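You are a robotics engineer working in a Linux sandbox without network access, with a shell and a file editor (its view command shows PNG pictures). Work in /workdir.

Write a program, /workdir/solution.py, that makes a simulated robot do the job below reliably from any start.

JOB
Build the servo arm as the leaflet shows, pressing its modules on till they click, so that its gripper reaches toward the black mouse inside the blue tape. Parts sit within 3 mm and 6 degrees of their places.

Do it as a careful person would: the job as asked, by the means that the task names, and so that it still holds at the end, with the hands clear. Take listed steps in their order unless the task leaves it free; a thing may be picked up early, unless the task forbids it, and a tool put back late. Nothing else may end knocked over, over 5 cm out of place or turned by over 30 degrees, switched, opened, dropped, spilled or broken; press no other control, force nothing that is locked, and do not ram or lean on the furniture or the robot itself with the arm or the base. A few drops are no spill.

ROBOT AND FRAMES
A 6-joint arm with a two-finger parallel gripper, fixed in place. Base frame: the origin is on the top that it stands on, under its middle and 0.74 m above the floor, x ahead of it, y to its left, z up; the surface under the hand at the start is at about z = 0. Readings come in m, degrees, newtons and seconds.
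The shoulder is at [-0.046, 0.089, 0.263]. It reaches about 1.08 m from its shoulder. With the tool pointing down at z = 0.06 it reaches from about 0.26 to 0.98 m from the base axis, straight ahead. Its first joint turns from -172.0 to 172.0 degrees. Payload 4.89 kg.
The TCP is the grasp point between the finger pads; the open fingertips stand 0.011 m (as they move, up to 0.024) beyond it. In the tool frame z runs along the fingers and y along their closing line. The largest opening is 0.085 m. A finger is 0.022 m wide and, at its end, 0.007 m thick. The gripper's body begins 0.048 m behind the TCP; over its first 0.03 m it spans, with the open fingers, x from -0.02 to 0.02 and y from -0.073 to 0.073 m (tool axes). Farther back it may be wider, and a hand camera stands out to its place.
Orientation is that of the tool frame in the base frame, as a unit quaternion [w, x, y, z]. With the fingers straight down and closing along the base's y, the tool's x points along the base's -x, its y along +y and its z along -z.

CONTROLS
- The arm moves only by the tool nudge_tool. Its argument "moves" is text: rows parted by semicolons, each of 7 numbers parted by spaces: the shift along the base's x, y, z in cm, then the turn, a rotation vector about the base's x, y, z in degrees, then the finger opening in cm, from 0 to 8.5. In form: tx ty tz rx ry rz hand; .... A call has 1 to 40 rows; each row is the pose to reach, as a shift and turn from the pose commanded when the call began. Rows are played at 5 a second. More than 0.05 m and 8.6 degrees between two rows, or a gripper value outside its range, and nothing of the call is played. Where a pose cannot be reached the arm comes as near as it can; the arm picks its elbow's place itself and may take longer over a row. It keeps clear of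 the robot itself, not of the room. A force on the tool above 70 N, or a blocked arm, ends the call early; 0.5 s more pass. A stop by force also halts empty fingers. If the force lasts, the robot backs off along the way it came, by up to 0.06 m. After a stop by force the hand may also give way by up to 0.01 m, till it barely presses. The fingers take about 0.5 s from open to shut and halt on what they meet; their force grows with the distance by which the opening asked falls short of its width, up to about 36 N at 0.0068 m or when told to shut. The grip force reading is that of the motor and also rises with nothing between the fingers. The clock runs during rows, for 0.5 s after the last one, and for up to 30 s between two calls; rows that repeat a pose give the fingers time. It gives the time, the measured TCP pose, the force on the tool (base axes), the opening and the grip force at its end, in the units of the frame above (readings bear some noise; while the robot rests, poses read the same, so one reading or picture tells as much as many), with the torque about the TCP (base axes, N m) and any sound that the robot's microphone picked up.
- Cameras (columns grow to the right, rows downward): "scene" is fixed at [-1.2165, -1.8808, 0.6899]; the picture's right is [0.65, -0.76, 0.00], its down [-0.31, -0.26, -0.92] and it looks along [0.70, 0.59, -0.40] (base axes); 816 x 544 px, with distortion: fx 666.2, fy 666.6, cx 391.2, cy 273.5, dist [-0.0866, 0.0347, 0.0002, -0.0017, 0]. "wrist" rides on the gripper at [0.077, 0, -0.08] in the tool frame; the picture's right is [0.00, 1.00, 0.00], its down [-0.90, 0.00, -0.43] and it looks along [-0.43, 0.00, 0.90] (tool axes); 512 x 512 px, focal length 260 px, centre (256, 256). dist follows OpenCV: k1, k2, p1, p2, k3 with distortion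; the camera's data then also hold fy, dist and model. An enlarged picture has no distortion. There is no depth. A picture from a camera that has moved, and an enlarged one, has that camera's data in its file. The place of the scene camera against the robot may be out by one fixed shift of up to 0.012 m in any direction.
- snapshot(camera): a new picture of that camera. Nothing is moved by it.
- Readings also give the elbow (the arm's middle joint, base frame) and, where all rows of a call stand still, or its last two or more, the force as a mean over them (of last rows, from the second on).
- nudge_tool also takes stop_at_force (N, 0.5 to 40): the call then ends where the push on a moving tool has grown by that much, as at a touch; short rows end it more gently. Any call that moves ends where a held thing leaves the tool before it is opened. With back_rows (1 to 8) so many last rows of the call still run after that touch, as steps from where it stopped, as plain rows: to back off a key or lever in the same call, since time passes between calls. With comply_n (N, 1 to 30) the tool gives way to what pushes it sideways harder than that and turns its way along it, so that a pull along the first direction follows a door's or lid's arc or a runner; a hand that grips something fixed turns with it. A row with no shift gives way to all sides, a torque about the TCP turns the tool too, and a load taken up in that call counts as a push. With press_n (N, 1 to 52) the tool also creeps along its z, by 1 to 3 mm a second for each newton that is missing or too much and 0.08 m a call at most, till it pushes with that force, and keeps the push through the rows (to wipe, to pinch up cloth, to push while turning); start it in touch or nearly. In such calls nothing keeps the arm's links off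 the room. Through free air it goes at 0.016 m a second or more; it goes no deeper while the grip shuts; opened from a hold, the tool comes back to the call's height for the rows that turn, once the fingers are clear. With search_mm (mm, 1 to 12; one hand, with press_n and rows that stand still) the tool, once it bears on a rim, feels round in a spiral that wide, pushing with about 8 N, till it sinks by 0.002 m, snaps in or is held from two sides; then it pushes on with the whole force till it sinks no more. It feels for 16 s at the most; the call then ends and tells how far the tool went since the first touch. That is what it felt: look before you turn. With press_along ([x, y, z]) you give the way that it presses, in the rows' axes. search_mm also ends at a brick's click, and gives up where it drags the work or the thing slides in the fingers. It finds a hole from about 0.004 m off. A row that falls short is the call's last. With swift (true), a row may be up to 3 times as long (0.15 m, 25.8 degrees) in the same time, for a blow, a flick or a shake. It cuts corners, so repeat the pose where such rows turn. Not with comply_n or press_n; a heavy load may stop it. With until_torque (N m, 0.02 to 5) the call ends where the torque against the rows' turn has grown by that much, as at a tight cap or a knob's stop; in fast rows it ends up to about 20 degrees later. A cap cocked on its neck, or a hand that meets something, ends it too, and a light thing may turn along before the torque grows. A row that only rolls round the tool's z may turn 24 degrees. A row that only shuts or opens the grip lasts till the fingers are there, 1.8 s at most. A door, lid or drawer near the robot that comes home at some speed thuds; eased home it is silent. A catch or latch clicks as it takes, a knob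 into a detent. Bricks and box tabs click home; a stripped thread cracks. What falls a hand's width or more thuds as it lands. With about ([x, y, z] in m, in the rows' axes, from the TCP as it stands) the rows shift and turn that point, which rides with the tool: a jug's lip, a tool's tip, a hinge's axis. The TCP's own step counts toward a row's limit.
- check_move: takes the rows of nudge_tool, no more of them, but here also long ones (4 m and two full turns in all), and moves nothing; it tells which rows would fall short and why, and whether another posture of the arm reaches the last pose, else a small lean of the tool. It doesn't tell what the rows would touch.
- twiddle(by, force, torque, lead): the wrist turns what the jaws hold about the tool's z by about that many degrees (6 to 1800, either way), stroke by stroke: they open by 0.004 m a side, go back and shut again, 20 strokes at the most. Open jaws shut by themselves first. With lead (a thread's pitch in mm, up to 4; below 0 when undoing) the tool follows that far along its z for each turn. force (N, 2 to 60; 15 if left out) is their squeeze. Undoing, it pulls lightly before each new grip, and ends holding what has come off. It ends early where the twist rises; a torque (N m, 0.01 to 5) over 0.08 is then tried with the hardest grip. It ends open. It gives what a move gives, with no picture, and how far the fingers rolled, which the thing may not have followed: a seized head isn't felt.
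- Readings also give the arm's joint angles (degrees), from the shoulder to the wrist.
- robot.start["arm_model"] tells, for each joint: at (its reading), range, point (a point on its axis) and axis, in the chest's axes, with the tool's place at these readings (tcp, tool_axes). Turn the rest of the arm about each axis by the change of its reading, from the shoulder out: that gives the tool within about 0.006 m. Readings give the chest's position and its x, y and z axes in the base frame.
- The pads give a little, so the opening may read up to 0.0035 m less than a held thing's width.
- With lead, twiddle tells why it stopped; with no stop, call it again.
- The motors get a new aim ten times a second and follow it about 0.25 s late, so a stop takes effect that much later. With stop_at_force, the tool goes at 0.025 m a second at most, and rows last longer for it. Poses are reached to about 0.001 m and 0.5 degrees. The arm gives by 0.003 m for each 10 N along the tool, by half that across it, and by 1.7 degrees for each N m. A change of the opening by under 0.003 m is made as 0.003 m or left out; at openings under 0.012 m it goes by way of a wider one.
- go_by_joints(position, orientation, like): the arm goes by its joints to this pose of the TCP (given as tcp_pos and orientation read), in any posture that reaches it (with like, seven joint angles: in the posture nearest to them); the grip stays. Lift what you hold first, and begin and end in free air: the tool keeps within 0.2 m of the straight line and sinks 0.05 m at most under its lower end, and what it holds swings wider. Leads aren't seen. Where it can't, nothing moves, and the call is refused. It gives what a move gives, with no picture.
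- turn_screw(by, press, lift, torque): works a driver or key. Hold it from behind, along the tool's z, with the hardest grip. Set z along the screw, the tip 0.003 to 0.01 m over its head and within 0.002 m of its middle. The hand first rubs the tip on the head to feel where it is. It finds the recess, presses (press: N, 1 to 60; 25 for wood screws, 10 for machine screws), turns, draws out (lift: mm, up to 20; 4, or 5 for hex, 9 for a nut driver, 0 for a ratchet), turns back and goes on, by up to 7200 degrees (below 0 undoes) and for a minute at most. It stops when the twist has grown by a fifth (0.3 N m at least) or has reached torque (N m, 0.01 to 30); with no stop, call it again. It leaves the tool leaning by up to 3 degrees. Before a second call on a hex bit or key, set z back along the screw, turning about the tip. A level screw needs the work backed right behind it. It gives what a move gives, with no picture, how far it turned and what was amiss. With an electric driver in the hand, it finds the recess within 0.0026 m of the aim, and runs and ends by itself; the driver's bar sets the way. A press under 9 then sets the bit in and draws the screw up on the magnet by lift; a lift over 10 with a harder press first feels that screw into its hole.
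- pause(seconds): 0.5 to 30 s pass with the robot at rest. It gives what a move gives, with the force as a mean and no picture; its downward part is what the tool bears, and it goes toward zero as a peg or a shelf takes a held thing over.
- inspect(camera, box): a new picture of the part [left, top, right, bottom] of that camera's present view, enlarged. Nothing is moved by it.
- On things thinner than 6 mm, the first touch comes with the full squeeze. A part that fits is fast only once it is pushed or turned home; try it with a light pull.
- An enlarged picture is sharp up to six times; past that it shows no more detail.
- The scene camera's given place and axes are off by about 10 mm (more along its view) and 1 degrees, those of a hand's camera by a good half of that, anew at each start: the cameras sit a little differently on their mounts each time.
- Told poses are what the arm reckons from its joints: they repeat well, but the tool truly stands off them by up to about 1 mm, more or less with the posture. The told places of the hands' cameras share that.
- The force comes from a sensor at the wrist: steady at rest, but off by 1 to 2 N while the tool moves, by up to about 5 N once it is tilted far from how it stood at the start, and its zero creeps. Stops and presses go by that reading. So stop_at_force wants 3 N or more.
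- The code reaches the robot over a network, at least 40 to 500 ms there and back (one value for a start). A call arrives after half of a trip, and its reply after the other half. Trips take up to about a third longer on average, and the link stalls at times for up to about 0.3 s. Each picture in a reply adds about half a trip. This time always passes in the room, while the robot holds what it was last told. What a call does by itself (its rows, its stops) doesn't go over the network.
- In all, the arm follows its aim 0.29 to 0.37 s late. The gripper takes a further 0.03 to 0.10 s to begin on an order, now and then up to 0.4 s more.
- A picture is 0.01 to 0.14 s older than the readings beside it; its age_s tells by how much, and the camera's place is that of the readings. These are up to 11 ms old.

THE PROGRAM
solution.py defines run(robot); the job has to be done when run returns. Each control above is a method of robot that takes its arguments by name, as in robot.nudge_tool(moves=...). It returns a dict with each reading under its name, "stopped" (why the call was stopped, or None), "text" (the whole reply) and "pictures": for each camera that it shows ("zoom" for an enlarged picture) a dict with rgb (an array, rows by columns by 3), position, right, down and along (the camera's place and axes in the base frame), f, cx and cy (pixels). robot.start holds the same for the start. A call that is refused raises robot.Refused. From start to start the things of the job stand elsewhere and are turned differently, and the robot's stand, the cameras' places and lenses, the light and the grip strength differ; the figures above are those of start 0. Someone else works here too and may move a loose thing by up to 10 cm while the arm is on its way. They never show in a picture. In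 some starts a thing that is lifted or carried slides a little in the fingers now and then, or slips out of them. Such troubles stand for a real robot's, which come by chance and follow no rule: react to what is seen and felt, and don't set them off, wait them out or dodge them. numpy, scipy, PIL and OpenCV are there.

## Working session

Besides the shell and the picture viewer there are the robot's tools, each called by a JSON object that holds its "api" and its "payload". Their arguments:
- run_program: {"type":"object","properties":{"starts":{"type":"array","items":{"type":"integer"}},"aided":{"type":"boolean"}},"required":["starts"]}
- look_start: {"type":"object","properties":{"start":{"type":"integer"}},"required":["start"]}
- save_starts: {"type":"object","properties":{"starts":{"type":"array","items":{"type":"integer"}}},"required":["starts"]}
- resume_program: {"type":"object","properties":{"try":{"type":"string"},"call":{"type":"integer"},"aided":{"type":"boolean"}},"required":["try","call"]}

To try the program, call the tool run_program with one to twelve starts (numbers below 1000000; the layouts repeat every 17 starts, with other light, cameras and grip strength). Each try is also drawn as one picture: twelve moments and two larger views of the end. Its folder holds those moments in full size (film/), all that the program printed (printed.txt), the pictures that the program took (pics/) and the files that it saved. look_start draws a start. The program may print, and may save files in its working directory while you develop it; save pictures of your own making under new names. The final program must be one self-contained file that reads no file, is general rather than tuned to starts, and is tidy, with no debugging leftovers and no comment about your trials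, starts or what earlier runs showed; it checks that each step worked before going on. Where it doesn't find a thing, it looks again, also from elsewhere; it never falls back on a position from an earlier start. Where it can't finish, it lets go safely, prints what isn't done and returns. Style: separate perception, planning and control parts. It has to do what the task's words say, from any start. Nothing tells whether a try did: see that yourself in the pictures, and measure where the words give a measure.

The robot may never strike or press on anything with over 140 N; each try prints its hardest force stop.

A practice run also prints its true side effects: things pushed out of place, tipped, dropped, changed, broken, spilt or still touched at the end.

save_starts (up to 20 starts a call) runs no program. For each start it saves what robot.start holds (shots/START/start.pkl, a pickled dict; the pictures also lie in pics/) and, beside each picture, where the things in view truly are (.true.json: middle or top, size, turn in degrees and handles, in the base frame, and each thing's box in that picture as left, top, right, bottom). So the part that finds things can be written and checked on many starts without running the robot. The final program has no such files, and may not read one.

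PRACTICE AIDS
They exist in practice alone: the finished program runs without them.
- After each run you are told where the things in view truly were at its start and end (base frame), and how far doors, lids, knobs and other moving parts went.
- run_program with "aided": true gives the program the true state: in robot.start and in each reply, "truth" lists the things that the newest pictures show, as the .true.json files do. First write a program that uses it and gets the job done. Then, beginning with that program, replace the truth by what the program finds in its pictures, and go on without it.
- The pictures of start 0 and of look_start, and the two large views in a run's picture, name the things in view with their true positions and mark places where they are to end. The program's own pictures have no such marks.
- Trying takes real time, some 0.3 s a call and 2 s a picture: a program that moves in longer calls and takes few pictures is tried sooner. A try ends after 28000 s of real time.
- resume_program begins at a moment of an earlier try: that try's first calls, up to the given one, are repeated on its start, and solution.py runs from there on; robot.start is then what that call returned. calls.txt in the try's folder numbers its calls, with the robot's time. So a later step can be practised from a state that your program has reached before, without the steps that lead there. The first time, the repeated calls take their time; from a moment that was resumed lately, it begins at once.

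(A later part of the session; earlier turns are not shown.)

{"api": "run_program", "payload": {"starts": [9016,10000,10001,10002,10003,10004,10005,10006,10007,10008,10009,10010], "aided": false}}

```text
start 9016: the program ran to its end; ended at 1085 s after 549 calls; force stops 0; side effects: none; picture: runs/075_start9016/film.png
truly, at the start (base frame, m): arm battery middle [0.381, -0.338, 0.013], turned -105.0 degrees; black mouse middle [0.543, -0.425, 0.016], turned -167.0 degrees; servo controller middle [0.312, -0.11, 0.012], turned 140.0 degrees; red stop button middle [0.647, -0.057, 0.013], turned -117.0 degrees; base servo middle [0.866, -0.428, 0.024], turned -135.0 degrees; turntable middle [0.867, -0.536, 0.012], turned -59.0 degrees; shoulder servo middle [0.862, -0.641, 0.024], turned -26.0 degrees; upper arm link middle [0.647, -0.579, 0.039], turned -76.0 degrees; blue elbow servo middle [0.978, -0.333, 0.024], turned -172.0 degrees; forearm tube middle [0.734, -0.147, 0.013], turned -53.0 degrees; counterweight middle [0.664, -0.468, 0.008], turned -176.0 degrees; wrist servo middle [0.541, 0.038, 0.033], turned -76.0 degrees; small gripper middle [0.556, -0.095, 0.06], turned -41.0 degrees; white camera middle [0.473, -0.161, 0.013], turned -171.0 degrees; wooden gripper stand middle [0.403, -0.099, 0.047], turned -45.0 degrees
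truly, at the end (base frame, m): arm battery middle [0.617, -0.303, 0.029], turned -45.0 degrees; black mouse middle [0.619, -0.187, 0.03], turned -46.0 degrees; servo controller middle [0.676, -0.362, 0.029], turned -45.0 degrees; red stop button middle [0.56, -0.246, 0.03], turned -134.0 degrees; base servo middle [0.725, -0.294, 0.04], turned -45.0 degrees; turntable middle [0.732, -0.301, 0.066], turned -45.0 degrees; shoulder servo middle [0.737, -0.306, 0.091], turned -45.0 degrees; upper arm link middle [0.732, -0.301, 0.144], turned -45.0 degrees; blue elbow servo middle [0.737, -0.306, 0.197], turned -45.0 degrees; forearm tube middle [0.704, -0.273, 0.223], turned -45.0 degrees; counterweight middle [0.753, -0.322, 0.234], turned -45.0 degrees; wrist servo middle [0.636, -0.205, 0.215], turned -45.0 degrees; small gripper middle [0.619, -0.187, 0.162], turned -45.0 degrees; white camera middle [0.636, -0.204, 0.251], turned -45.0 degrees; arm base board middle [0.654, -0.273, 0.019], turned -45.0 degrees
Trying again: the part slipped out of the fingers.
The servo arm is built.

start 10000: the program ran to its end; ended at 927 s after 519 calls; force stops 0; side effects: none; picture: runs/075_start10000/film.png
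truly, at the start (base frame, m): arm battery middle [0.437, -0.127, 0.013], turned -79.0 degrees; black mouse middle [0.526, -0.043, 0.016], turned 47.0 degrees; servo controller middle [0.271, -0.177, 0.012], turned 167.0 degrees; red stop button middle [0.488, -0.362, 0.013], turned 14.0 degrees; base servo middle [0.802, -0.302, 0.024], turned -95.0 degrees; turntable middle [0.73, -0.477, 0.012], turned 19.0 degrees; shoulder servo middle [0.671, -0.536, 0.024], turned 86.0 degrees; upper arm link middle [0.827, -0.528, 0.039], turned -98.0 degrees; blue elbow servo middle [0.941, -0.268, 0.024], turned -115.0 degrees; forearm tube middle [0.976, -0.519, 0.013], turned -152.0 degrees; counterweight middle [0.523, -0.44, 0.008], turned 157.0 degrees; wrist servo middle [0.649, -0.13, 0.033], turned -58.0 degrees; white camera middle [0.695, -0.195, 0.013], turned 101.0 degrees; arm base board middle [0.583, -0.272, 0.019], turned -45.0 degrees; wooden gripper stand middle [0.332, -0.099, 0.047], turned -45.0 degrees
truly, at the end (base frame, m): arm battery middle [0.546, -0.303, 0.029], turned -45.0 degrees; black mouse middle [0.548, -0.187, 0.03], turned -45.0 degrees; servo controller middle [0.604, -0.361, 0.029], turned -45.0 degrees; red stop button middle [0.489, -0.246, 0.03], turned 44.0 degrees; base servo middle [0.654, -0.294, 0.04], turned -45.0 degrees; turntable middle [0.661, -0.301, 0.066], turned -45.0 degrees; shoulder servo middle [0.666, -0.306, 0.091], turned -45.0 degrees; upper arm link middle [0.661, -0.3, 0.144], turned -45.0 degrees; blue elbow servo middle [0.666, -0.306, 0.197], turned -45.0 degrees; forearm tube middle [0.633, -0.273, 0.223], turned -45.0 degrees; counterweight middle [0.682, -0.321, 0.234], turned -45.0 degrees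; wrist servo middle [0.564, -0.206, 0.215], turned -45.0 degrees; small gripper middle [0.548, -0.187, 0.162], turned 135.0 degrees; white camera middle [0.565, -0.205, 0.251], turned -45.0 degrees; arm base board middle [0.583, -0.272, 0.019], turned -45.0 degrees
The servo arm is built.

start 10001: the program ran to its end; ended at 969 s after 502 calls; force stops 0; side effects: none; picture: runs/075_start10001/film.png
truly, at the start (base frame, m): arm battery middle [0.351, 0.317, 0.013], turned 138.0 degrees; black mouse middle [0.56, 0.429, 0.016], turned -2.0 degrees; servo controller middle [0.456, 0.371, 0.012], turned -103.0 degrees; base servo middle [0.861, 0.395, 0.024], turned 48.0 degrees; turntable middle [0.685, 0.107, 0.012], turned 67.0 degrees; shoulder servo middle [0.842, 0.162, 0.024], turned 7.0 degrees; upper arm link middle [1.022, 0.118, 0.039], turned -159.0 degrees; blue elbow servo middle [0.939, 0.06, 0.024], turned -101.0 degrees; forearm tube middle [0.733, 0.435, 0.013], turned -14.0 degrees; wrist servo middle [0.6, 0.109, 0.033], turned -68.0 degrees; small gripper middle [0.262, 0.219, 0.06], turned -134.0 degrees; white camera middle [0.43, 0.269, 0.013], turned -66.0 degrees; wooden gripper stand middle [0.355, 0.215, 0.047], turned 0.0 degrees
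truly, at the end (base frame, m): arm battery middle [0.649, 0.222, 0.029], turned 0.0 degrees; black mouse middle [0.57, 0.305, 0.03], turned 0.0 degrees; servo controller middle [0.733, 0.222, 0.029], turned 0.0 degrees; red stop button middle [0.57, 0.221, 0.03], turned -92.0 degrees; base servo middle [0.72, 0.305, 0.04], turned 0.0 degrees; turntable middle [0.73, 0.305, 0.066], turned 0.0 degrees; shoulder servo middle [0.737, 0.305, 0.091], turned 0.0 degrees; upper arm link middle [0.729, 0.305, 0.144], turned -180.0 degrees; blue elbow servo middle [0.737, 0.305, 0.197], turned 0.0 degrees; forearm tube middle [0.69, 0.305, 0.223], turned 0.0 degrees; counterweight middle [0.759, 0.305, 0.234], turned 0.0 degrees; wrist servo middle [0.594, 0.304, 0.215], turned 0.0 degrees; small gripper middle [0.569, 0.305, 0.162], turned 180.0 degrees; white camera middle [0.594, 0.305, 0.251], turned 0.0 degrees; arm base board middle [0.655, 0.27, 0.019], turned 0.0 degrees
The servo arm is built.

start 10002: the program ran to its end; ended at 1075 s after 577 calls; force stops 0; side effects: none; picture: runs/075_start10002/film.png
truly, at the start (base frame, m): arm battery middle [0.381, -0.338, 0.013], turned -105.0 degrees; black mouse middle [0.543, -0.425, 0.016], turned -167.0 degrees; servo controller middle [0.312, -0.11, 0.012], turned 140.0 degrees; red stop button middle [0.647, -0.057, 0.013], turned -117.0 degrees; base servo middle [0.866, -0.428, 0.024], turned -135.0 degrees; turntable middle [0.867, -0.536, 0.012], turned -59.0 degrees; shoulder servo middle [0.862, -0.641, 0.024], turned -26.0 degrees; upper arm link middle [0.647, -0.579, 0.039], turned -76.0 degrees; blue elbow servo middle [0.978, -0.333, 0.024], turned -172.0 degrees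; forearm tube middle [0.734, -0.147, 0.013], turned -53.0 degrees; counterweight middle [0.664, -0.468, 0.008], turned -176.0 degrees; small gripper middle [0.556, -0.095, 0.06], turned -41.0 degrees; white camera middle [0.473, -0.161, 0.013], turned -171.0 degrees
truly, at the end (base frame, m): arm battery middle [0.617, -0.302, 0.029], turned -45.0 degrees; black mouse middle [0.619, -0.188, 0.03], turned -45.0 degrees; servo controller middle [0.675, -0.361, 0.029], turned -45.0 degrees; red stop button middle [0.56, -0.246, 0.03], turned -134.0 degrees; base servo middle [0.725, -0.293, 0.04], turned -45.0 degrees; turntable middle [0.732, -0.301, 0.066], turned -45.0 degrees; shoulder servo middle [0.737, -0.306, 0.091], turned -45.0 degrees; upper arm link middle [0.732, -0.3, 0.144], turned -45.0 degrees; blue elbow servo middle [0.737, -0.305, 0.197], turned -45.0 degrees; forearm tube middle [0.704, -0.273, 0.223], turned -45.0 degrees; counterweight middle [0.753, -0.321, 0.234], turned -45.0 degrees; wrist servo middle [0.635, -0.205, 0.215], turned -45.0 degrees; small gripper middle [0.619, -0.187, 0.162], turned -45.0 degrees; white camera middle [0.636, -0.205, 0.251], turned -45.0 degrees; arm base board middle [0.654, -0.272, 0.019], turned -45.0 degrees
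Trying again: the part slipped out of the fingers.
Trying again: the part slipped out of the fingers.
Trying again: the fingers did not close on the wrist servo.
The servo arm is built.

start 10003: the program ran to its end; ended at 870 s after 497 calls; force stops 0; side effects: none; picture: runs/075_start10003/film.png
truly, at the start (base frame, m): arm battery middle [0.489, -0.156, 0.013], turned 115.0 degrees; black mouse middle [0.626, -0.173, 0.016], turned -21.0 degrees; servo controller middle [0.434, -0.094, 0.012], turned -150.0 degrees; red stop button middle [0.537, -0.057, 0.013], turned 13.0 degrees; base servo middle [0.795, -0.557, 0.024], turned 155.0 degrees; turntable middle [0.581, -0.584, 0.012], turned 2.0 degrees; shoulder servo middle [0.959, -0.428, 0.024], turned 71.0 degrees; upper arm link middle [0.875, -0.421, 0.039], turned -140.0 degrees; blue elbow servo middle [0.911, -0.601, 0.024], turned 67.0 degrees; forearm tube middle [0.777, -0.34, 0.013], turned -31.0 degrees; counterweight middle [0.729, -0.746, 0.008], turned -131.0 degrees; wrist servo middle [0.388, -0.014, 0.033], turned -112.0 degrees; small gripper middle [0.294, -0.301, 0.06], turned -112.0 degrees; white camera middle [0.525, -0.499, 0.013], turned -16.0 degrees; arm leaflet middle [0.8, -0.115, 0.133], turned -46.0 degrees; wooden gripper stand middle [0.332, -0.17, 0.047], turned -45.0 degrees
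truly, at the end (base frame, m): arm battery middle [0.546, -0.374, 0.029], turned -45.0 degrees; black mouse middle [0.548, -0.258, 0.03], turned -45.0 degrees; servo controller middle [0.605, -0.432, 0.029], turned -45.0 degrees; red stop button middle [0.49, -0.317, 0.03], turned -45.0 degrees; base servo middle [0.654, -0.364, 0.04], turned -45.0 degrees; turntable middle [0.661, -0.371, 0.066], turned -45.0 degrees; shoulder servo middle [0.667, -0.377, 0.091], turned -46.0 degrees; upper arm link middle [0.661, -0.371, 0.144], turned 134.0 degrees; blue elbow servo middle [0.666, -0.376, 0.197], turned -45.0 degrees; forearm tube middle [0.634, -0.343, 0.223], turned -45.0 degrees; counterweight middle [0.682, -0.392, 0.234], turned -45.0 degrees; wrist servo middle [0.565, -0.276, 0.215], turned -45.0 degrees; small gripper middle [0.549, -0.258, 0.162], turned -45.0 degrees; white camera middle [0.566, -0.275, 0.251], turned -45.0 degrees; arm base board middle [0.584, -0.343, 0.019], turned -45.0 degrees
The servo arm is built.

start 10004: the program ran to its end; ended at 7805 s after 2945 calls; force stops 5, the hardest at 70 N; side effects: none; picture: runs/075_start10004/film.png
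truly, at the start (base frame, m): arm battery middle [0.225, 0.259, 0.013], turned -160.0 degrees; black mouse middle [0.305, 0.387, 0.016], turned 79.0 degrees; servo controller middle [0.427, 0.057, 0.012], turned 163.0 degrees; red stop button middle [0.49, 0.399, 0.013], turned -53.0 degrees; base servo middle [0.856, 0.021, 0.024], turned 149.0 degrees; turntable middle [0.849, 0.341, 0.012], turned -121.0 degrees; shoulder servo middle [0.795, 0.182, 0.024], turned 127.0 degrees; upper arm link middle [0.597, 0.081, 0.039], turned 61.0 degrees; blue elbow servo middle [1.016, 0.311, 0.024], turned 7.0 degrees; forearm tube middle [0.671, 0.431, 0.013], turned 0.0 degrees; counterweight middle [0.823, 0.091, 0.008], turned -120.0 degrees; wrist servo middle [0.295, 0.11, 0.033], turned 67.0 degrees; small gripper middle [0.418, 0.178, 0.06], turned 87.0 degrees; white camera middle [0.613, 0.141, 0.013], turned -105.0 degrees; wooden gripper stand middle [0.305, 0.215, 0.047], turned 0.0 degrees; round buzzer middle [0.145, 0.305, 0.009], turned 0.0 degrees
truly, at the end (base frame, m): arm battery middle [0.6, 0.221, 0.029], turned 0.0 degrees; black mouse middle [0.52, 0.305, 0.03], turned 0.0 degrees; servo controller middle [0.427, 0.057, 0.012], turned 163.0 degrees; red stop button middle [0.52, 0.222, 0.03], turned 1.0 degrees; base servo middle [0.856, 0.021, 0.024], turned 149.0 degrees; turntable middle [0.849, 0.341, 0.012], turned -121.0 degrees; shoulder servo middle [0.795, 0.182, 0.024], turned 127.0 degrees; upper arm link middle [0.597, 0.081, 0.039], turned 61.0 degrees; blue elbow servo middle [1.016, 0.311, 0.024], turned 7.0 degrees; forearm tube middle [0.671, 0.431, 0.013], turned 0.0 degrees; counterweight middle [0.823, 0.091, 0.008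], turned -120.0 degrees; wrist servo middle [0.295, 0.11, 0.033], turned 67.0 degrees; small gripper middle [0.418, 0.178, 0.06], turned 87.0 degrees; white camera middle [0.613, 0.141, 0.013], turned -105.0 degrees; arm leaflet middle [0.592, 0.578, 0.133], turned -3.0 degrees; arm base board middle [0.605, 0.27, 0.019], turned 0.0 degrees
Trying again: the hand finds no room at the controller.
Trying again: the fingers did not close on the controller.
Trying again: the hand finds no room at the controller.
Trying again: the fingers did not close on the controller.
Trying again: the controller could not be approached.
Trying again: the hand finds no room at the controller.
Trying again: the hand finds no room at the controller.
Trying again: the hand finds no room at the controller.
Trying again: the fingers did not close on the controller.
Trying again: the hand finds no room at the controller.
Trying again: the hand finds no room at the controller.
Trying again: the fingers did not close on the controller.
Trying again: the hand finds no room at the controller.
Trying again: the fingers did not close on the controller.
Trying again: the hand finds no room at the controller.
Trying again: the fingers did not close on the controller.
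Not built in: controller, base servo, turntable, shoulder servo, upper arm link, elbow servo, forearm, counterweight, wrist servo, gripper, camera

start 10005: the program ran to its end; ended at 984 s after 539 calls; force stops 0; side effects: none; picture: runs/075_start10005/film.png
truly, at the start (base frame, m): arm battery middle [0.49, -0.046, 0.013], turned -57.0 degrees; black mouse middle [0.601, -0.16, 0.016], turned -48.0 degrees; servo controller middle [0.407, -0.131, 0.012], turned -117.0 degrees; red stop button middle [0.481, 0.034, 0.013], turned -75.0 degrees; base servo middle [0.619, -0.605, 0.024], turned -173.0 degrees; turntable middle [0.703, -0.572, 0.012], turned 95.0 degrees; shoulder servo middle [0.761, -0.666, 0.024], turned -67.0 degrees; upper arm link middle [0.854, -0.571, 0.039], turned 158.0 degrees; blue elbow servo middle [0.845, -0.418, 0.024], turned 53.0 degrees; forearm tube middle [0.776, -0.293, 0.013], turned -50.0 degrees; counterweight middle [0.685, -0.212, 0.008], turned -25.0 degrees; wrist servo middle [0.381, 0.011, 0.033], turned 143.0 degrees; small gripper middle [0.215, -0.215, 0.06], turned 156.0 degrees; white camera middle [0.488, -0.135, 0.013], turned 141.0 degrees; wooden gripper stand middle [0.332, -0.17, 0.047], turned -45.0 degrees; green terminal block middle [0.32, 0.041, 0.011], turned -45.0 degrees
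truly, at the end (base frame, m): arm battery middle [0.546, -0.374, 0.029], turned -45.0 degrees; black mouse middle [0.548, -0.258, 0.03], turned -45.0 degrees; servo controller middle [0.605, -0.432, 0.029], turned -45.0 degrees; red stop button middle [0.49, -0.317, 0.03], turned -133.0 degrees; base servo middle [0.654, -0.364, 0.04], turned -45.0 degrees; turntable middle [0.661, -0.372, 0.066], turned 135.0 degrees; shoulder servo middle [0.666, -0.377, 0.091], turned -45.0 degrees; upper arm link middle [0.661, -0.371, 0.144], turned 135.0 degrees; blue elbow servo middle [0.666, -0.376, 0.197], turned -45.0 degrees; forearm tube middle [0.633, -0.344, 0.223], turned -45.0 degrees; counterweight middle [0.682, -0.392, 0.234], turned -45.0 degrees; wrist servo middle [0.565, -0.276, 0.215], turned -45.0 degrees; small gripper middle [0.548, -0.258, 0.162], turned 135.0 degrees; white camera middle [0.565, -0.275, 0.251], turned -45.0 degrees; arm base board middle [0.584, -0.343, 0.019], turned -45.0 degrees
Trying again: the part slipped out of the fingers.
The servo arm is built.

start 10006: the program ran to its end; ended at 904 s after 501 calls; force stops 0; side effects: none; picture: runs/075_start10006/film.png
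truly, at the start (base frame, m): arm battery middle [0.293, 0.443, 0.013], turned 94.0 degrees; black mouse middle [0.362, 0.345, 0.016], turned -89.0 degrees; servo controller middle [0.183, 0.346, 0.012], turned 103.0 degrees; red stop button middle [0.453, -0.015, 0.013], turned -76.0 degrees; base servo middle [0.528, 0.091, 0.024], turned -122.0 degrees; turntable middle [0.632, 0.032, 0.012], turned -180.0 degrees; shoulder servo middle [0.664, -0.041, 0.024], turned -32.0 degrees; upper arm link middle [0.895, 0.273, 0.039], turned -144.0 degrees; blue elbow servo middle [0.83, 0.181, 0.024], turned 173.0 degrees; forearm tube middle [0.664, 0.379, 0.013], turned 1.0 degrees; counterweight middle [0.851, 0.338, 0.008], turned -25.0 degrees; wrist servo middle [0.18, 0.213, 0.033], turned -74.0 degrees; small gripper middle [0.361, -0.047, 0.06], turned -2.0 degrees; white camera middle [0.286, 0.364, 0.013], turned 10.0 degrees; arm base board middle [0.555, 0.22, 0.019], turned 0.0 degrees; wooden gripper stand middle [0.255, 0.165, 0.047], turned 0.0 degrees
truly, at the end (base frame, m): arm battery middle [0.55, 0.172, 0.029], turned -1.0 degrees; black mouse middle [0.469, 0.255, 0.03], turned 0.0 degrees; servo controller middle [0.633, 0.172, 0.029], turned 0.0 degrees; red stop button middle [0.47, 0.172, 0.03], turned -88.0 degrees; base servo middle [0.62, 0.255, 0.04], turned 0.0 degrees; turntable middle [0.63, 0.255, 0.066], turned -180.0 degrees; shoulder servo middle [0.637, 0.255, 0.091], turned 0.0 degrees; upper arm link middle [0.63, 0.255, 0.144], turned 180.0 degrees; blue elbow servo middle [0.637, 0.255, 0.197], turned 0.0 degrees; forearm tube middle [0.59, 0.255, 0.223], turned 0.0 degrees; counterweight middle [0.659, 0.255, 0.234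], turned 0.0 degrees; wrist servo middle [0.494, 0.254, 0.215], turned 0.0 degrees; small gripper middle [0.47, 0.255, 0.162], turned 0.0 degrees; white camera middle [0.494, 0.255, 0.251], turned 0.0 degrees; arm base board middle [0.555, 0.22, 0.019], turned 0.0 degrees
The servo arm is built.

start 10007: the program ran to its end; ended at 866 s after 520 calls; force stops 0; side effects: none; picture: runs/075_start10007/film.png
truly, at the start (base frame, m): arm battery middle [0.472, -0.138, 0.013], turned 134.0 degrees; black mouse middle [0.692, -0.19, 0.016], turned 128.0 degrees; servo controller middle [0.4, -0.367, 0.012], turned -164.0 degrees; red stop button middle [0.498, -0.021, 0.013], turned -105.0 degrees; base servo middle [0.584, -0.628, 0.024], turned 116.0 degrees; turntable middle [0.92, -0.562, 0.012], turned 50.0 degrees; shoulder servo middle [0.863, -0.668, 0.024], turned -36.0 degrees; upper arm link middle [0.529, -0.426, 0.039], turned 23.0 degrees; blue elbow servo middle [1.027, -0.373, 0.024], turned 12.0 degrees; forearm tube middle [0.798, -0.308, 0.013], turned -47.0 degrees; counterweight middle [0.72, -0.567, 0.008], turned -59.0 degrees; wrist servo middle [0.546, -0.078, 0.033], turned 85.0 degrees; small gripper middle [0.339, -0.086, 0.06], turned -60.0 degrees; white camera middle [0.505, -0.201, 0.013], turned 151.0 degrees; wooden gripper stand middle [0.403, -0.17, 0.047], turned -45.0 degrees; arm base board middle [0.654, -0.343, 0.019], turned -45.0 degrees
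truly, at the end (base frame, m): arm battery middle [0.617, -0.374, 0.029], turned -45.0 degrees; black mouse middle [0.619, -0.258, 0.03], turned -45.0 degrees; servo controller middle [0.676, -0.432, 0.029], turned -45.0 degrees; red stop button middle [0.56, -0.317, 0.03], turned -136.0 degrees; base servo middle [0.725, -0.364, 0.04], turned -45.0 degrees; turntable middle [0.732, -0.371, 0.066], turned 135.0 degrees; shoulder servo middle [0.737, -0.377, 0.091], turned -45.0 degrees; upper arm link middle [0.732, -0.371, 0.144], turned -45.0 degrees; blue elbow servo middle [0.737, -0.376, 0.197], turned -45.0 degrees; forearm tube middle [0.704, -0.343, 0.223], turned -45.0 degrees; counterweight middle [0.753, -0.392, 0.234], turned -46.0 degrees; wrist servo middle [0.636, -0.276, 0.215], turned -45.0 degrees; small gripper middle [0.619, -0.258, 0.162], turned -45.0 degrees; white camera middle [0.636, -0.275, 0.251], turned -45.0 degrees; arm base board middle [0.654, -0.343, 0.019], turned -45.0 degrees; arm leaflet middle [0.872, -0.145, 0.133], turned -42.0 degrees
The servo arm is built.

start 10008: the program ran to its end; ended at 939 s after 562 calls; force stops 0; side effects: none; picture: runs/075_start10008/film.png
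truly, at the start (base frame, m): arm battery middle [0.446, 0.255, 0.013], turned 81.0 degrees; black mouse middle [0.517, 0.419, 0.016], turned -1.0 degrees; servo controller middle [0.31, 0.312, 0.012], turned 42.0 degrees; red stop button middle [0.411, 0.553, 0.013], turned -1.0 degrees; base servo middle [0.604, 0.11, 0.024], turned -33.0 degrees; turntable middle [0.95, 0.163, 0.012], turned 40.0 degrees; shoulder servo middle [0.939, 0.273, 0.024], turned -79.0 degrees; upper arm link middle [0.844, 0.251, 0.039], turned 41.0 degrees; blue elbow servo middle [0.94, 0.389, 0.024], turned -40.0 degrees; forearm tube middle [0.775, 0.417, 0.013], turned -7.0 degrees; counterweight middle [0.88, 0.324, 0.008], turned 70.0 degrees; wrist servo middle [0.38, 0.14, 0.033], turned 33.0 degrees
truly, at the end (base frame, m): arm battery middle [0.65, 0.222, 0.029], turned 0.0 degrees; black mouse middle [0.57, 0.305, 0.03], turned 0.0 degrees; servo controller middle [0.733, 0.222, 0.029], turned 0.0 degrees; red stop button middle [0.57, 0.222, 0.03], turned 1.0 degrees; base servo middle [0.72, 0.305, 0.04], turned 0.0 degrees; turntable middle [0.73, 0.305, 0.066], turned 0.0 degrees; shoulder servo middle [0.737, 0.305, 0.091], turned 0.0 degrees; upper arm link middle [0.73, 0.305, 0.144], turned 0.0 degrees; blue elbow servo middle [0.737, 0.305, 0.197], turned 0.0 degrees; forearm tube middle [0.69, 0.305, 0.223], turned 0.0 degrees; counterweight middle [0.759, 0.305, 0.234], turned 0.0 degrees; wrist servo middle [0.594, 0.304, 0.215], turned 0.0 degrees; small gripper middle [0.57, 0.305, 0.162], turned 0.0 degrees; white camera middle [0.594, 0.305, 0.251], turned 0.0 degrees; arm base board middle [0.655, 0.27, 0.019], turned 0.0 degrees; arm leaflet middle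 [0.673, 0.574, 0.133], turned 4.0 degrees
Trying again: the part slipped out of the fingers.
Trying again: the part slipped out of the fingers.
The servo arm is built.

start 10009: the program ran to its end; ended at 921 s after 509 calls; force stops 0; side effects: none; picture: runs/075_start10009/film.png
truly, at the start (base frame, m): black mouse middle [0.523, 0.409, 0.016], turned 18.0 degrees; red stop button middle [0.193, 0.468, 0.013], turned -104.0 degrees; base servo middle [0.771, 0.411, 0.024], turned 123.0 degrees; turntable middle [0.779, 0.172, 0.012], turned -49.0 degrees; shoulder servo middle [0.864, 0.082, 0.024], turned 27.0 degrees; upper arm link middle [0.924, 0.25, 0.039], turned 18.0 degrees; blue elbow servo middle [0.786, 0.329, 0.024], turned 8.0 degrees; forearm tube middle [0.869, 0.466, 0.013], turned -91.0 degrees; counterweight middle [0.87, 0.299, 0.008], turned -4.0 degrees; wrist servo middle [0.341, 0.329, 0.033], turned 157.0 degrees; small gripper middle [0.471, 0.14, 0.06], turned -79.0 degrees; white camera middle [0.266, 0.352, 0.013], turned -137.0 degrees; arm base board middle [0.555, 0.27, 0.019], turned 0.0 degrees; wooden gripper stand middle [0.255, 0.215, 0.047], turned 0.0 degrees; arm leaflet middle [0.565, 0.584, 0.133], turned -1.0 degrees
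truly, at the end (base frame, m): arm battery middle [0.55, 0.222, 0.029], turned 0.0 degrees; black mouse middle [0.47, 0.305, 0.03], turned 0.0 degrees; servo controller middle [0.633, 0.222, 0.029], turned 0.0 degrees; red stop button middle [0.47, 0.222, 0.03], turned 179.0 degrees; base servo middle [0.62, 0.305, 0.04], turned 0.0 degrees; turntable middle [0.63, 0.305, 0.066], turned 0.0 degrees; shoulder servo middle [0.638, 0.305, 0.091], turned 0.0 degrees; upper arm link middle [0.63, 0.305, 0.144], turned 0.0 degrees; blue elbow servo middle [0.637, 0.305, 0.197], turned 0.0 degrees; forearm tube middle [0.591, 0.305, 0.223], turned 0.0 degrees; counterweight middle [0.659, 0.305, 0.234], turned 0.0 degrees; wrist servo middle [0.495, 0.304, 0.215], turned 0.0 degrees; small gripper middle [0.47, 0.305, 0.162], turned 0.0 degrees; white camera middle [0.494, 0.305, 0.251], turned 0.0 degrees; arm base board middle [0.555, 0.27, 0.019], turned 0.0 degrees; arm leaflet middle [0.565, 0.584, 0.133], turned -1.0 degrees
Trying again: the part slipped out of the fingers.
The servo arm is built.

start 10010: the program ran to its end; ended at 943 s after 492 calls; force stops 0; side effects: none; picture: runs/075_start10010/film.png
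truly, at the start (base frame, m): arm battery middle [0.386, 0.363, 0.013], turned 78.0 degrees; black mouse middle [0.371, 0.131, 0.016], turned 11.0 degrees; servo controller middle [0.298, 0.33, 0.012], turned 59.0 degrees; red stop button middle [0.443, 0.417, 0.013], turned -17.0 degrees; base servo middle [0.913, 0.376, 0.024], turned 66.0 degrees; turntable middle [0.77, 0.003, 0.012], turned 125.0 degrees; shoulder servo middle [0.939, 0.299, 0.024], turned -138.0 degrees; upper arm link middle [0.713, 0.135, 0.039], turned -50.0 degrees; blue elbow servo middle [1.012, 0.141, 0.024], turned 149.0 degrees; forearm tube middle [0.641, 0.43, 0.013], turned -5.0 degrees; counterweight middle [0.851, 0.446, 0.008], turned -79.0 degrees; wrist servo middle [0.479, 0.113, 0.033], turned -20.0 degrees; small gripper middle [0.308, 0.455, 0.06], turned 30.0 degrees; white camera middle [0.366, 0.263, 0.013], turned 180.0 degrees; arm leaflet middle [0.605, 0.578, 0.133], turned 0.0 degrees; green terminal block middle [0.147, 0.355, 0.011], turned 0.0 degrees
truly, at the end (base frame, m): arm battery middle [0.601, 0.222, 0.029], turned 0.0 degrees; black mouse middle [0.52, 0.305, 0.03], turned -1.0 degrees; servo controller middle [0.683, 0.222, 0.029], turned 0.0 degrees; red stop button middle [0.52, 0.222, 0.03], turned 0.0 degrees; base servo middle [0.67, 0.305, 0.04], turned 0.0 degrees; turntable middle [0.68, 0.305, 0.066], turned -180.0 degrees; shoulder servo middle [0.688, 0.305, 0.091], turned 0.0 degrees; upper arm link middle [0.68, 0.305, 0.144], turned 0.0 degrees; blue elbow servo middle [0.687, 0.305, 0.197], turned 0.0 degrees; forearm tube middle [0.641, 0.305, 0.223], turned 0.0 degrees; counterweight middle [0.71, 0.305, 0.234], turned 0.0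 degrees; wrist servo middle [0.545, 0.304, 0.215], turned 0.0 degrees; small gripper middle [0.52, 0.305, 0.162], turned 0.0 degrees; white camera middle [0.544, 0.305, 0.251], turned 0.0 degrees; arm base board middle [0.605, 0.27, 0.019], turned 0.0 degrees
The servo arm is built.
```

```bash
cd /workdir; sort -k3 -n dev/mon.txt | head -2; tail -1 dev/mon.txt; ls runs/075_start10004/pics | grep png | sed -n 1,110p | tr '\n' ' '; cat dev/mont.py; awk '{t=$2; if (t-p>12) printf "%s:%s(+%d) ",$1,$4,t-p; p=t}' runs/075_start10004/calls.txt | cut -c1-1500
```

```text
21:12:33 avail 1275 oom 1 top 245 244 244 243 242 241 240 239 236 236 235 174 
21:12:48 avail 1291 oom 1 top 250 244 244 243 242 241 239 238 236 236 226 204 
21:53:02 avail 3427 oom 1 top 222 15 15 15 4 4 3 3 3 3 3 2 
000_scene.png 000_wrist.png 005_wrist.png 008_zoom.png 012_zoom.png 015_zoom.png 019_zoom.png 023_zoom.png 026_zoom.png 030_wrist.png 031_zoom.png 036_wrist.png 037_zoom.png 041_zoom.png 045_zoom.png 048_zoom.png 053_zoom.png 056_zoom.png 059_zoom.png 063_zoom.png 067_zoom.png 070_zoom.png 074_zoom.png 077_zoom.png 081_zoom.png 085_zoom.png 088_zoom.png 091_zoom.png 095_zoom.png 098_zoom.png 1000_zoom.png 1003_zoom.png 1006_zoom.png 1009_zoom.png 1012_zoom.png 1015_zoom.png 1018_zoom.png 101_zoom.png 1021_zoom.png 1025_zoom.png 1028_zoom.png 1031_zoom.png 1034_zoom.png 1037_zoom.png 1040_zoom.png 1043_zoom.png 1046_zoom.png 1049_zoom.png 1052_zoom.png 1055_zoom.png 1058_zoom.png 105_zoom.png 1061_zoom.png 1064_zoom.png 1067_zoom.png 1071_zoom.png 1074_zoom.png 1077_zoom.png 1080_zoom.png 1083_zoom.png 1086_zoom.png 1089_zoom.png 1092_zoom.png 1095_zoom.png 109_zoom.png 1106_zoom.png 1109_zoom.png 1112_zoom.png 1115_zoom.png 1118_zoom.png 1121_zoom.png 1124_zoom.png 112_zoom.png 1131_zoom.png 1134_zoom.png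 1137_zoom.png 1140_zoom.png 1143_zoom.png 1146_zoom.png 1149_zoom.png 1152_zoom.png 1155_zoom.png 1158_zoom.png 115_zoom.png 1161_zoom.png 1164_zoom.png 1167_zoom.png 1170_zoom.png 1173_zoom.png 1176_zoom.png 1179_zoom.png 1182_zoom.png 1185_zoom.png 1188_zoom.png 1191_zoom.png 1195_zoom.png 1198_zoom.png 119_zoom.png 1201_zoom.png 1204_zoom.png 122_zoom.png 1237_zoom.png 1259_zoom.png 125_zoom.png 1262_zoom.png 1265_zoom.png 1268_zoom.png 1271_zoom.png 1274_zoom.png 1277_zoom.png import sys,json,glob
from PIL import Image, ImageDraw
run,a,b=sys.argv[1],int(sys.argv[2]),int(sys.argv[3]); W=int(sys.argv[4]) if len(sys.argv)>4 else 200
fs=[f for f in sorted(glob.glob(f'runs/{run}/pics/*.png'),key=lambda f:int(f.split('/')[-1].split('_')[0])) if a<=int(f.split('/')[-1].split('_')[0])<=b]
n=1400//W
im=Image.new('RGB',(W*n,W*((len(fs)+n-1)//n)))
for i,f in enumerate(fs):
    p=Image.open(f).convert('RGB').resize((W,W)); j=json.load(open(f[:-4]+'.json'))
    ImageDraw.Draw(p).text((3,3),f.split('/')[-1].split('_')[0]+' '+str([round(v,2) for v in j['position']]),fill=(255,0,0))
    im.paste(p,(W*(i%n),W*(i//n)))
im.save('dev/o.png'); print(len(fs))
31:check_move(+30) 40:check_move(+19) 52:check_move(+18) 64:check_move(+17) 76:check_move(+19) 88:check_move(+17) 97:check_move(+15) 151:check_move(+13) 175:check_move(+23) 205:check_move(+30) 214:check_move(+30) 223:check_move(+30) 235:check_move(+30) 247:check_move(+30) 256:check_move(+30) 268:check_move(+14) 277:check_move(+20) 289:check_move(+22) 301:check_move(+29) 313:check_move(+30) 325:check_move(+30) 334:check_move(+26) 355:check_move(+14) 367:check_move(+26) 379:check_move(+25) 391:check_move(+28) 403:check_move(+30) 421:check_move(+17) 433:check_move(+30) 445:check_move(+28) 457:check_move(+30) 469:check_move(+23) 478:check_move(+16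) 509:check_move(+14) 527:check_move(+16) 539:check_move(+18) 551:check_move(+18) 563:check_move(+18) 575:check_move(+21) 584:check_move(+14) 596:check_move(+18) 608:check_move(+20) 620:check_move(+21) 632:check_move(+20) 641:check_move(+19) 653:check_move(+12) 665:check_move(+14) 677:check_move(+12) 698:check_move(+15) 710:check_move(+23) 722:check_move(+22) 734:check_move(+27) 746:check_move(+25) 837:check_move(+12) 849:check_move(+12) 861:check_move(+13) 870:check_move(+19) 912:check_move(+15) 924:check_move(+19) 936:check_move(+16) 945:check_move(+23) 966:check_move(+13) 978:check_move(+14) 990:check_move(+30) 999:check_move(+20) 1011:check_move(+26) 1023:check_move(+26) 1035:check_move(+30) 1067:nudge_tool(+15) 1100:check_move(+27) 1112:check_move(+14) 1121:check_move(+17) 1133:check_move(+12) 1145:check_move(+12) 1218:check_move(+1
```

View /workdir/runs/075_start10004/film.png

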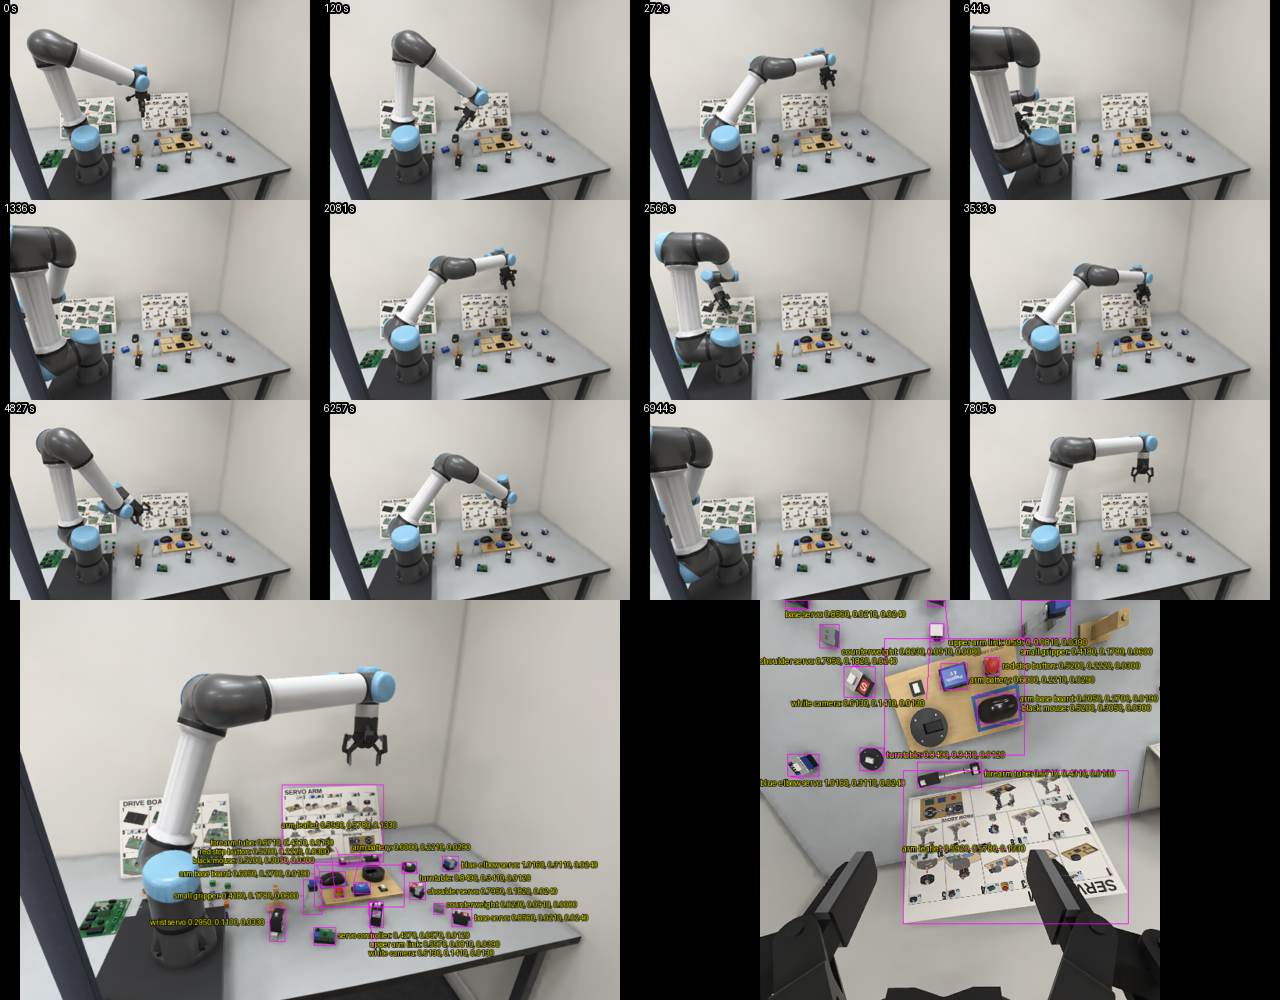

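```bash
cd /workdir && sed -n 1,48p runs/075_start10004/calls.txt | tr '\n' ';'; echo; python dev/mont.py 075_start10004 0 70 280
```

```text
1 2.1 s nudge_tool;2 2.3 s check_move;3 5.8 s nudge_tool;4 6.0 s snapshot;5 6.7 s check_move;6 10.2 s nudge_tool;7 10.3 s inspect;8 10.5 s check_move;9 13.3 s nudge_tool;10 13.4 s inspect;11 13.6 s check_move;12 17.5 s nudge_tool;13 17.6 s inspect;14 17.8 s check_move;15 21.8 s nudge_tool;16 21.9 s inspect;17 22.1 s check_move;18 29.4 s nudge_tool;19 29.6 s inspect;20 29.7 s check_move;21 34.1 s nudge_tool;22 34.2 s inspect;23 35.5 s check_move;24 40.1 s nudge_tool;25 40.2 s snapshot;26 40.4 s inspect;27 40.5 s check_move;28 47.3 s nudge_tool;29 47.4 s snapshot;30 47.6 s inspect;31 77.8 s check_move;32 80.1 s nudge_tool;33 80.2 s inspect;34 80.4 s check_move;35 83.6 s nudge_tool;36 83.7 s inspect;37 83.9 s check_move;38 87.1 s nudge_tool;39 87.2 s inspect;40 106.5 s check_move;41 113.5 s nudge_tool;42 113.6 s inspect;43 113.8 s check_move;44 116.4 s nudge_tool;45 116.5 s inspect;46 116.7 s check_move;47 119.5 s nudge_tool;48 119.6 s inspect;
22
```

View /workdir/dev/o.png

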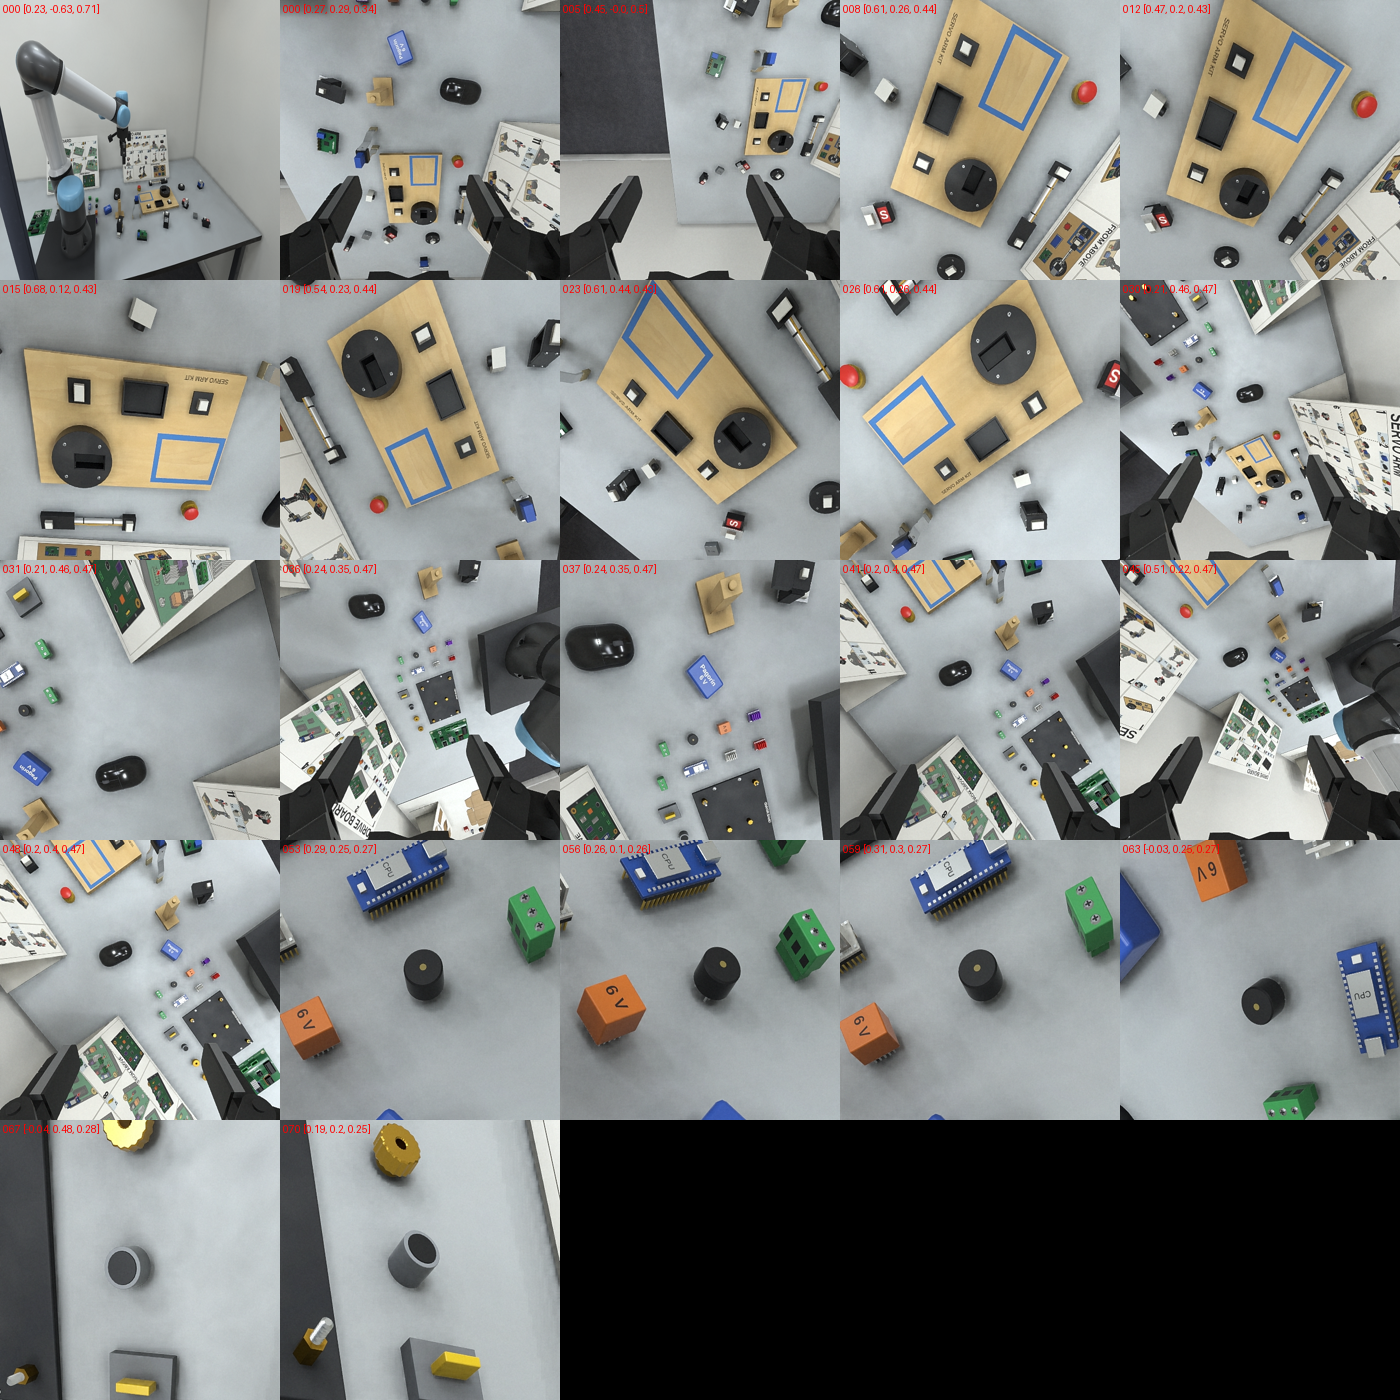

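{"api": "save_starts", "payload": {"starts": [10004]}}

```text
shots/10004: start.pkl, pics/000_scene.true.json, pics/000_wrist.true.json
```

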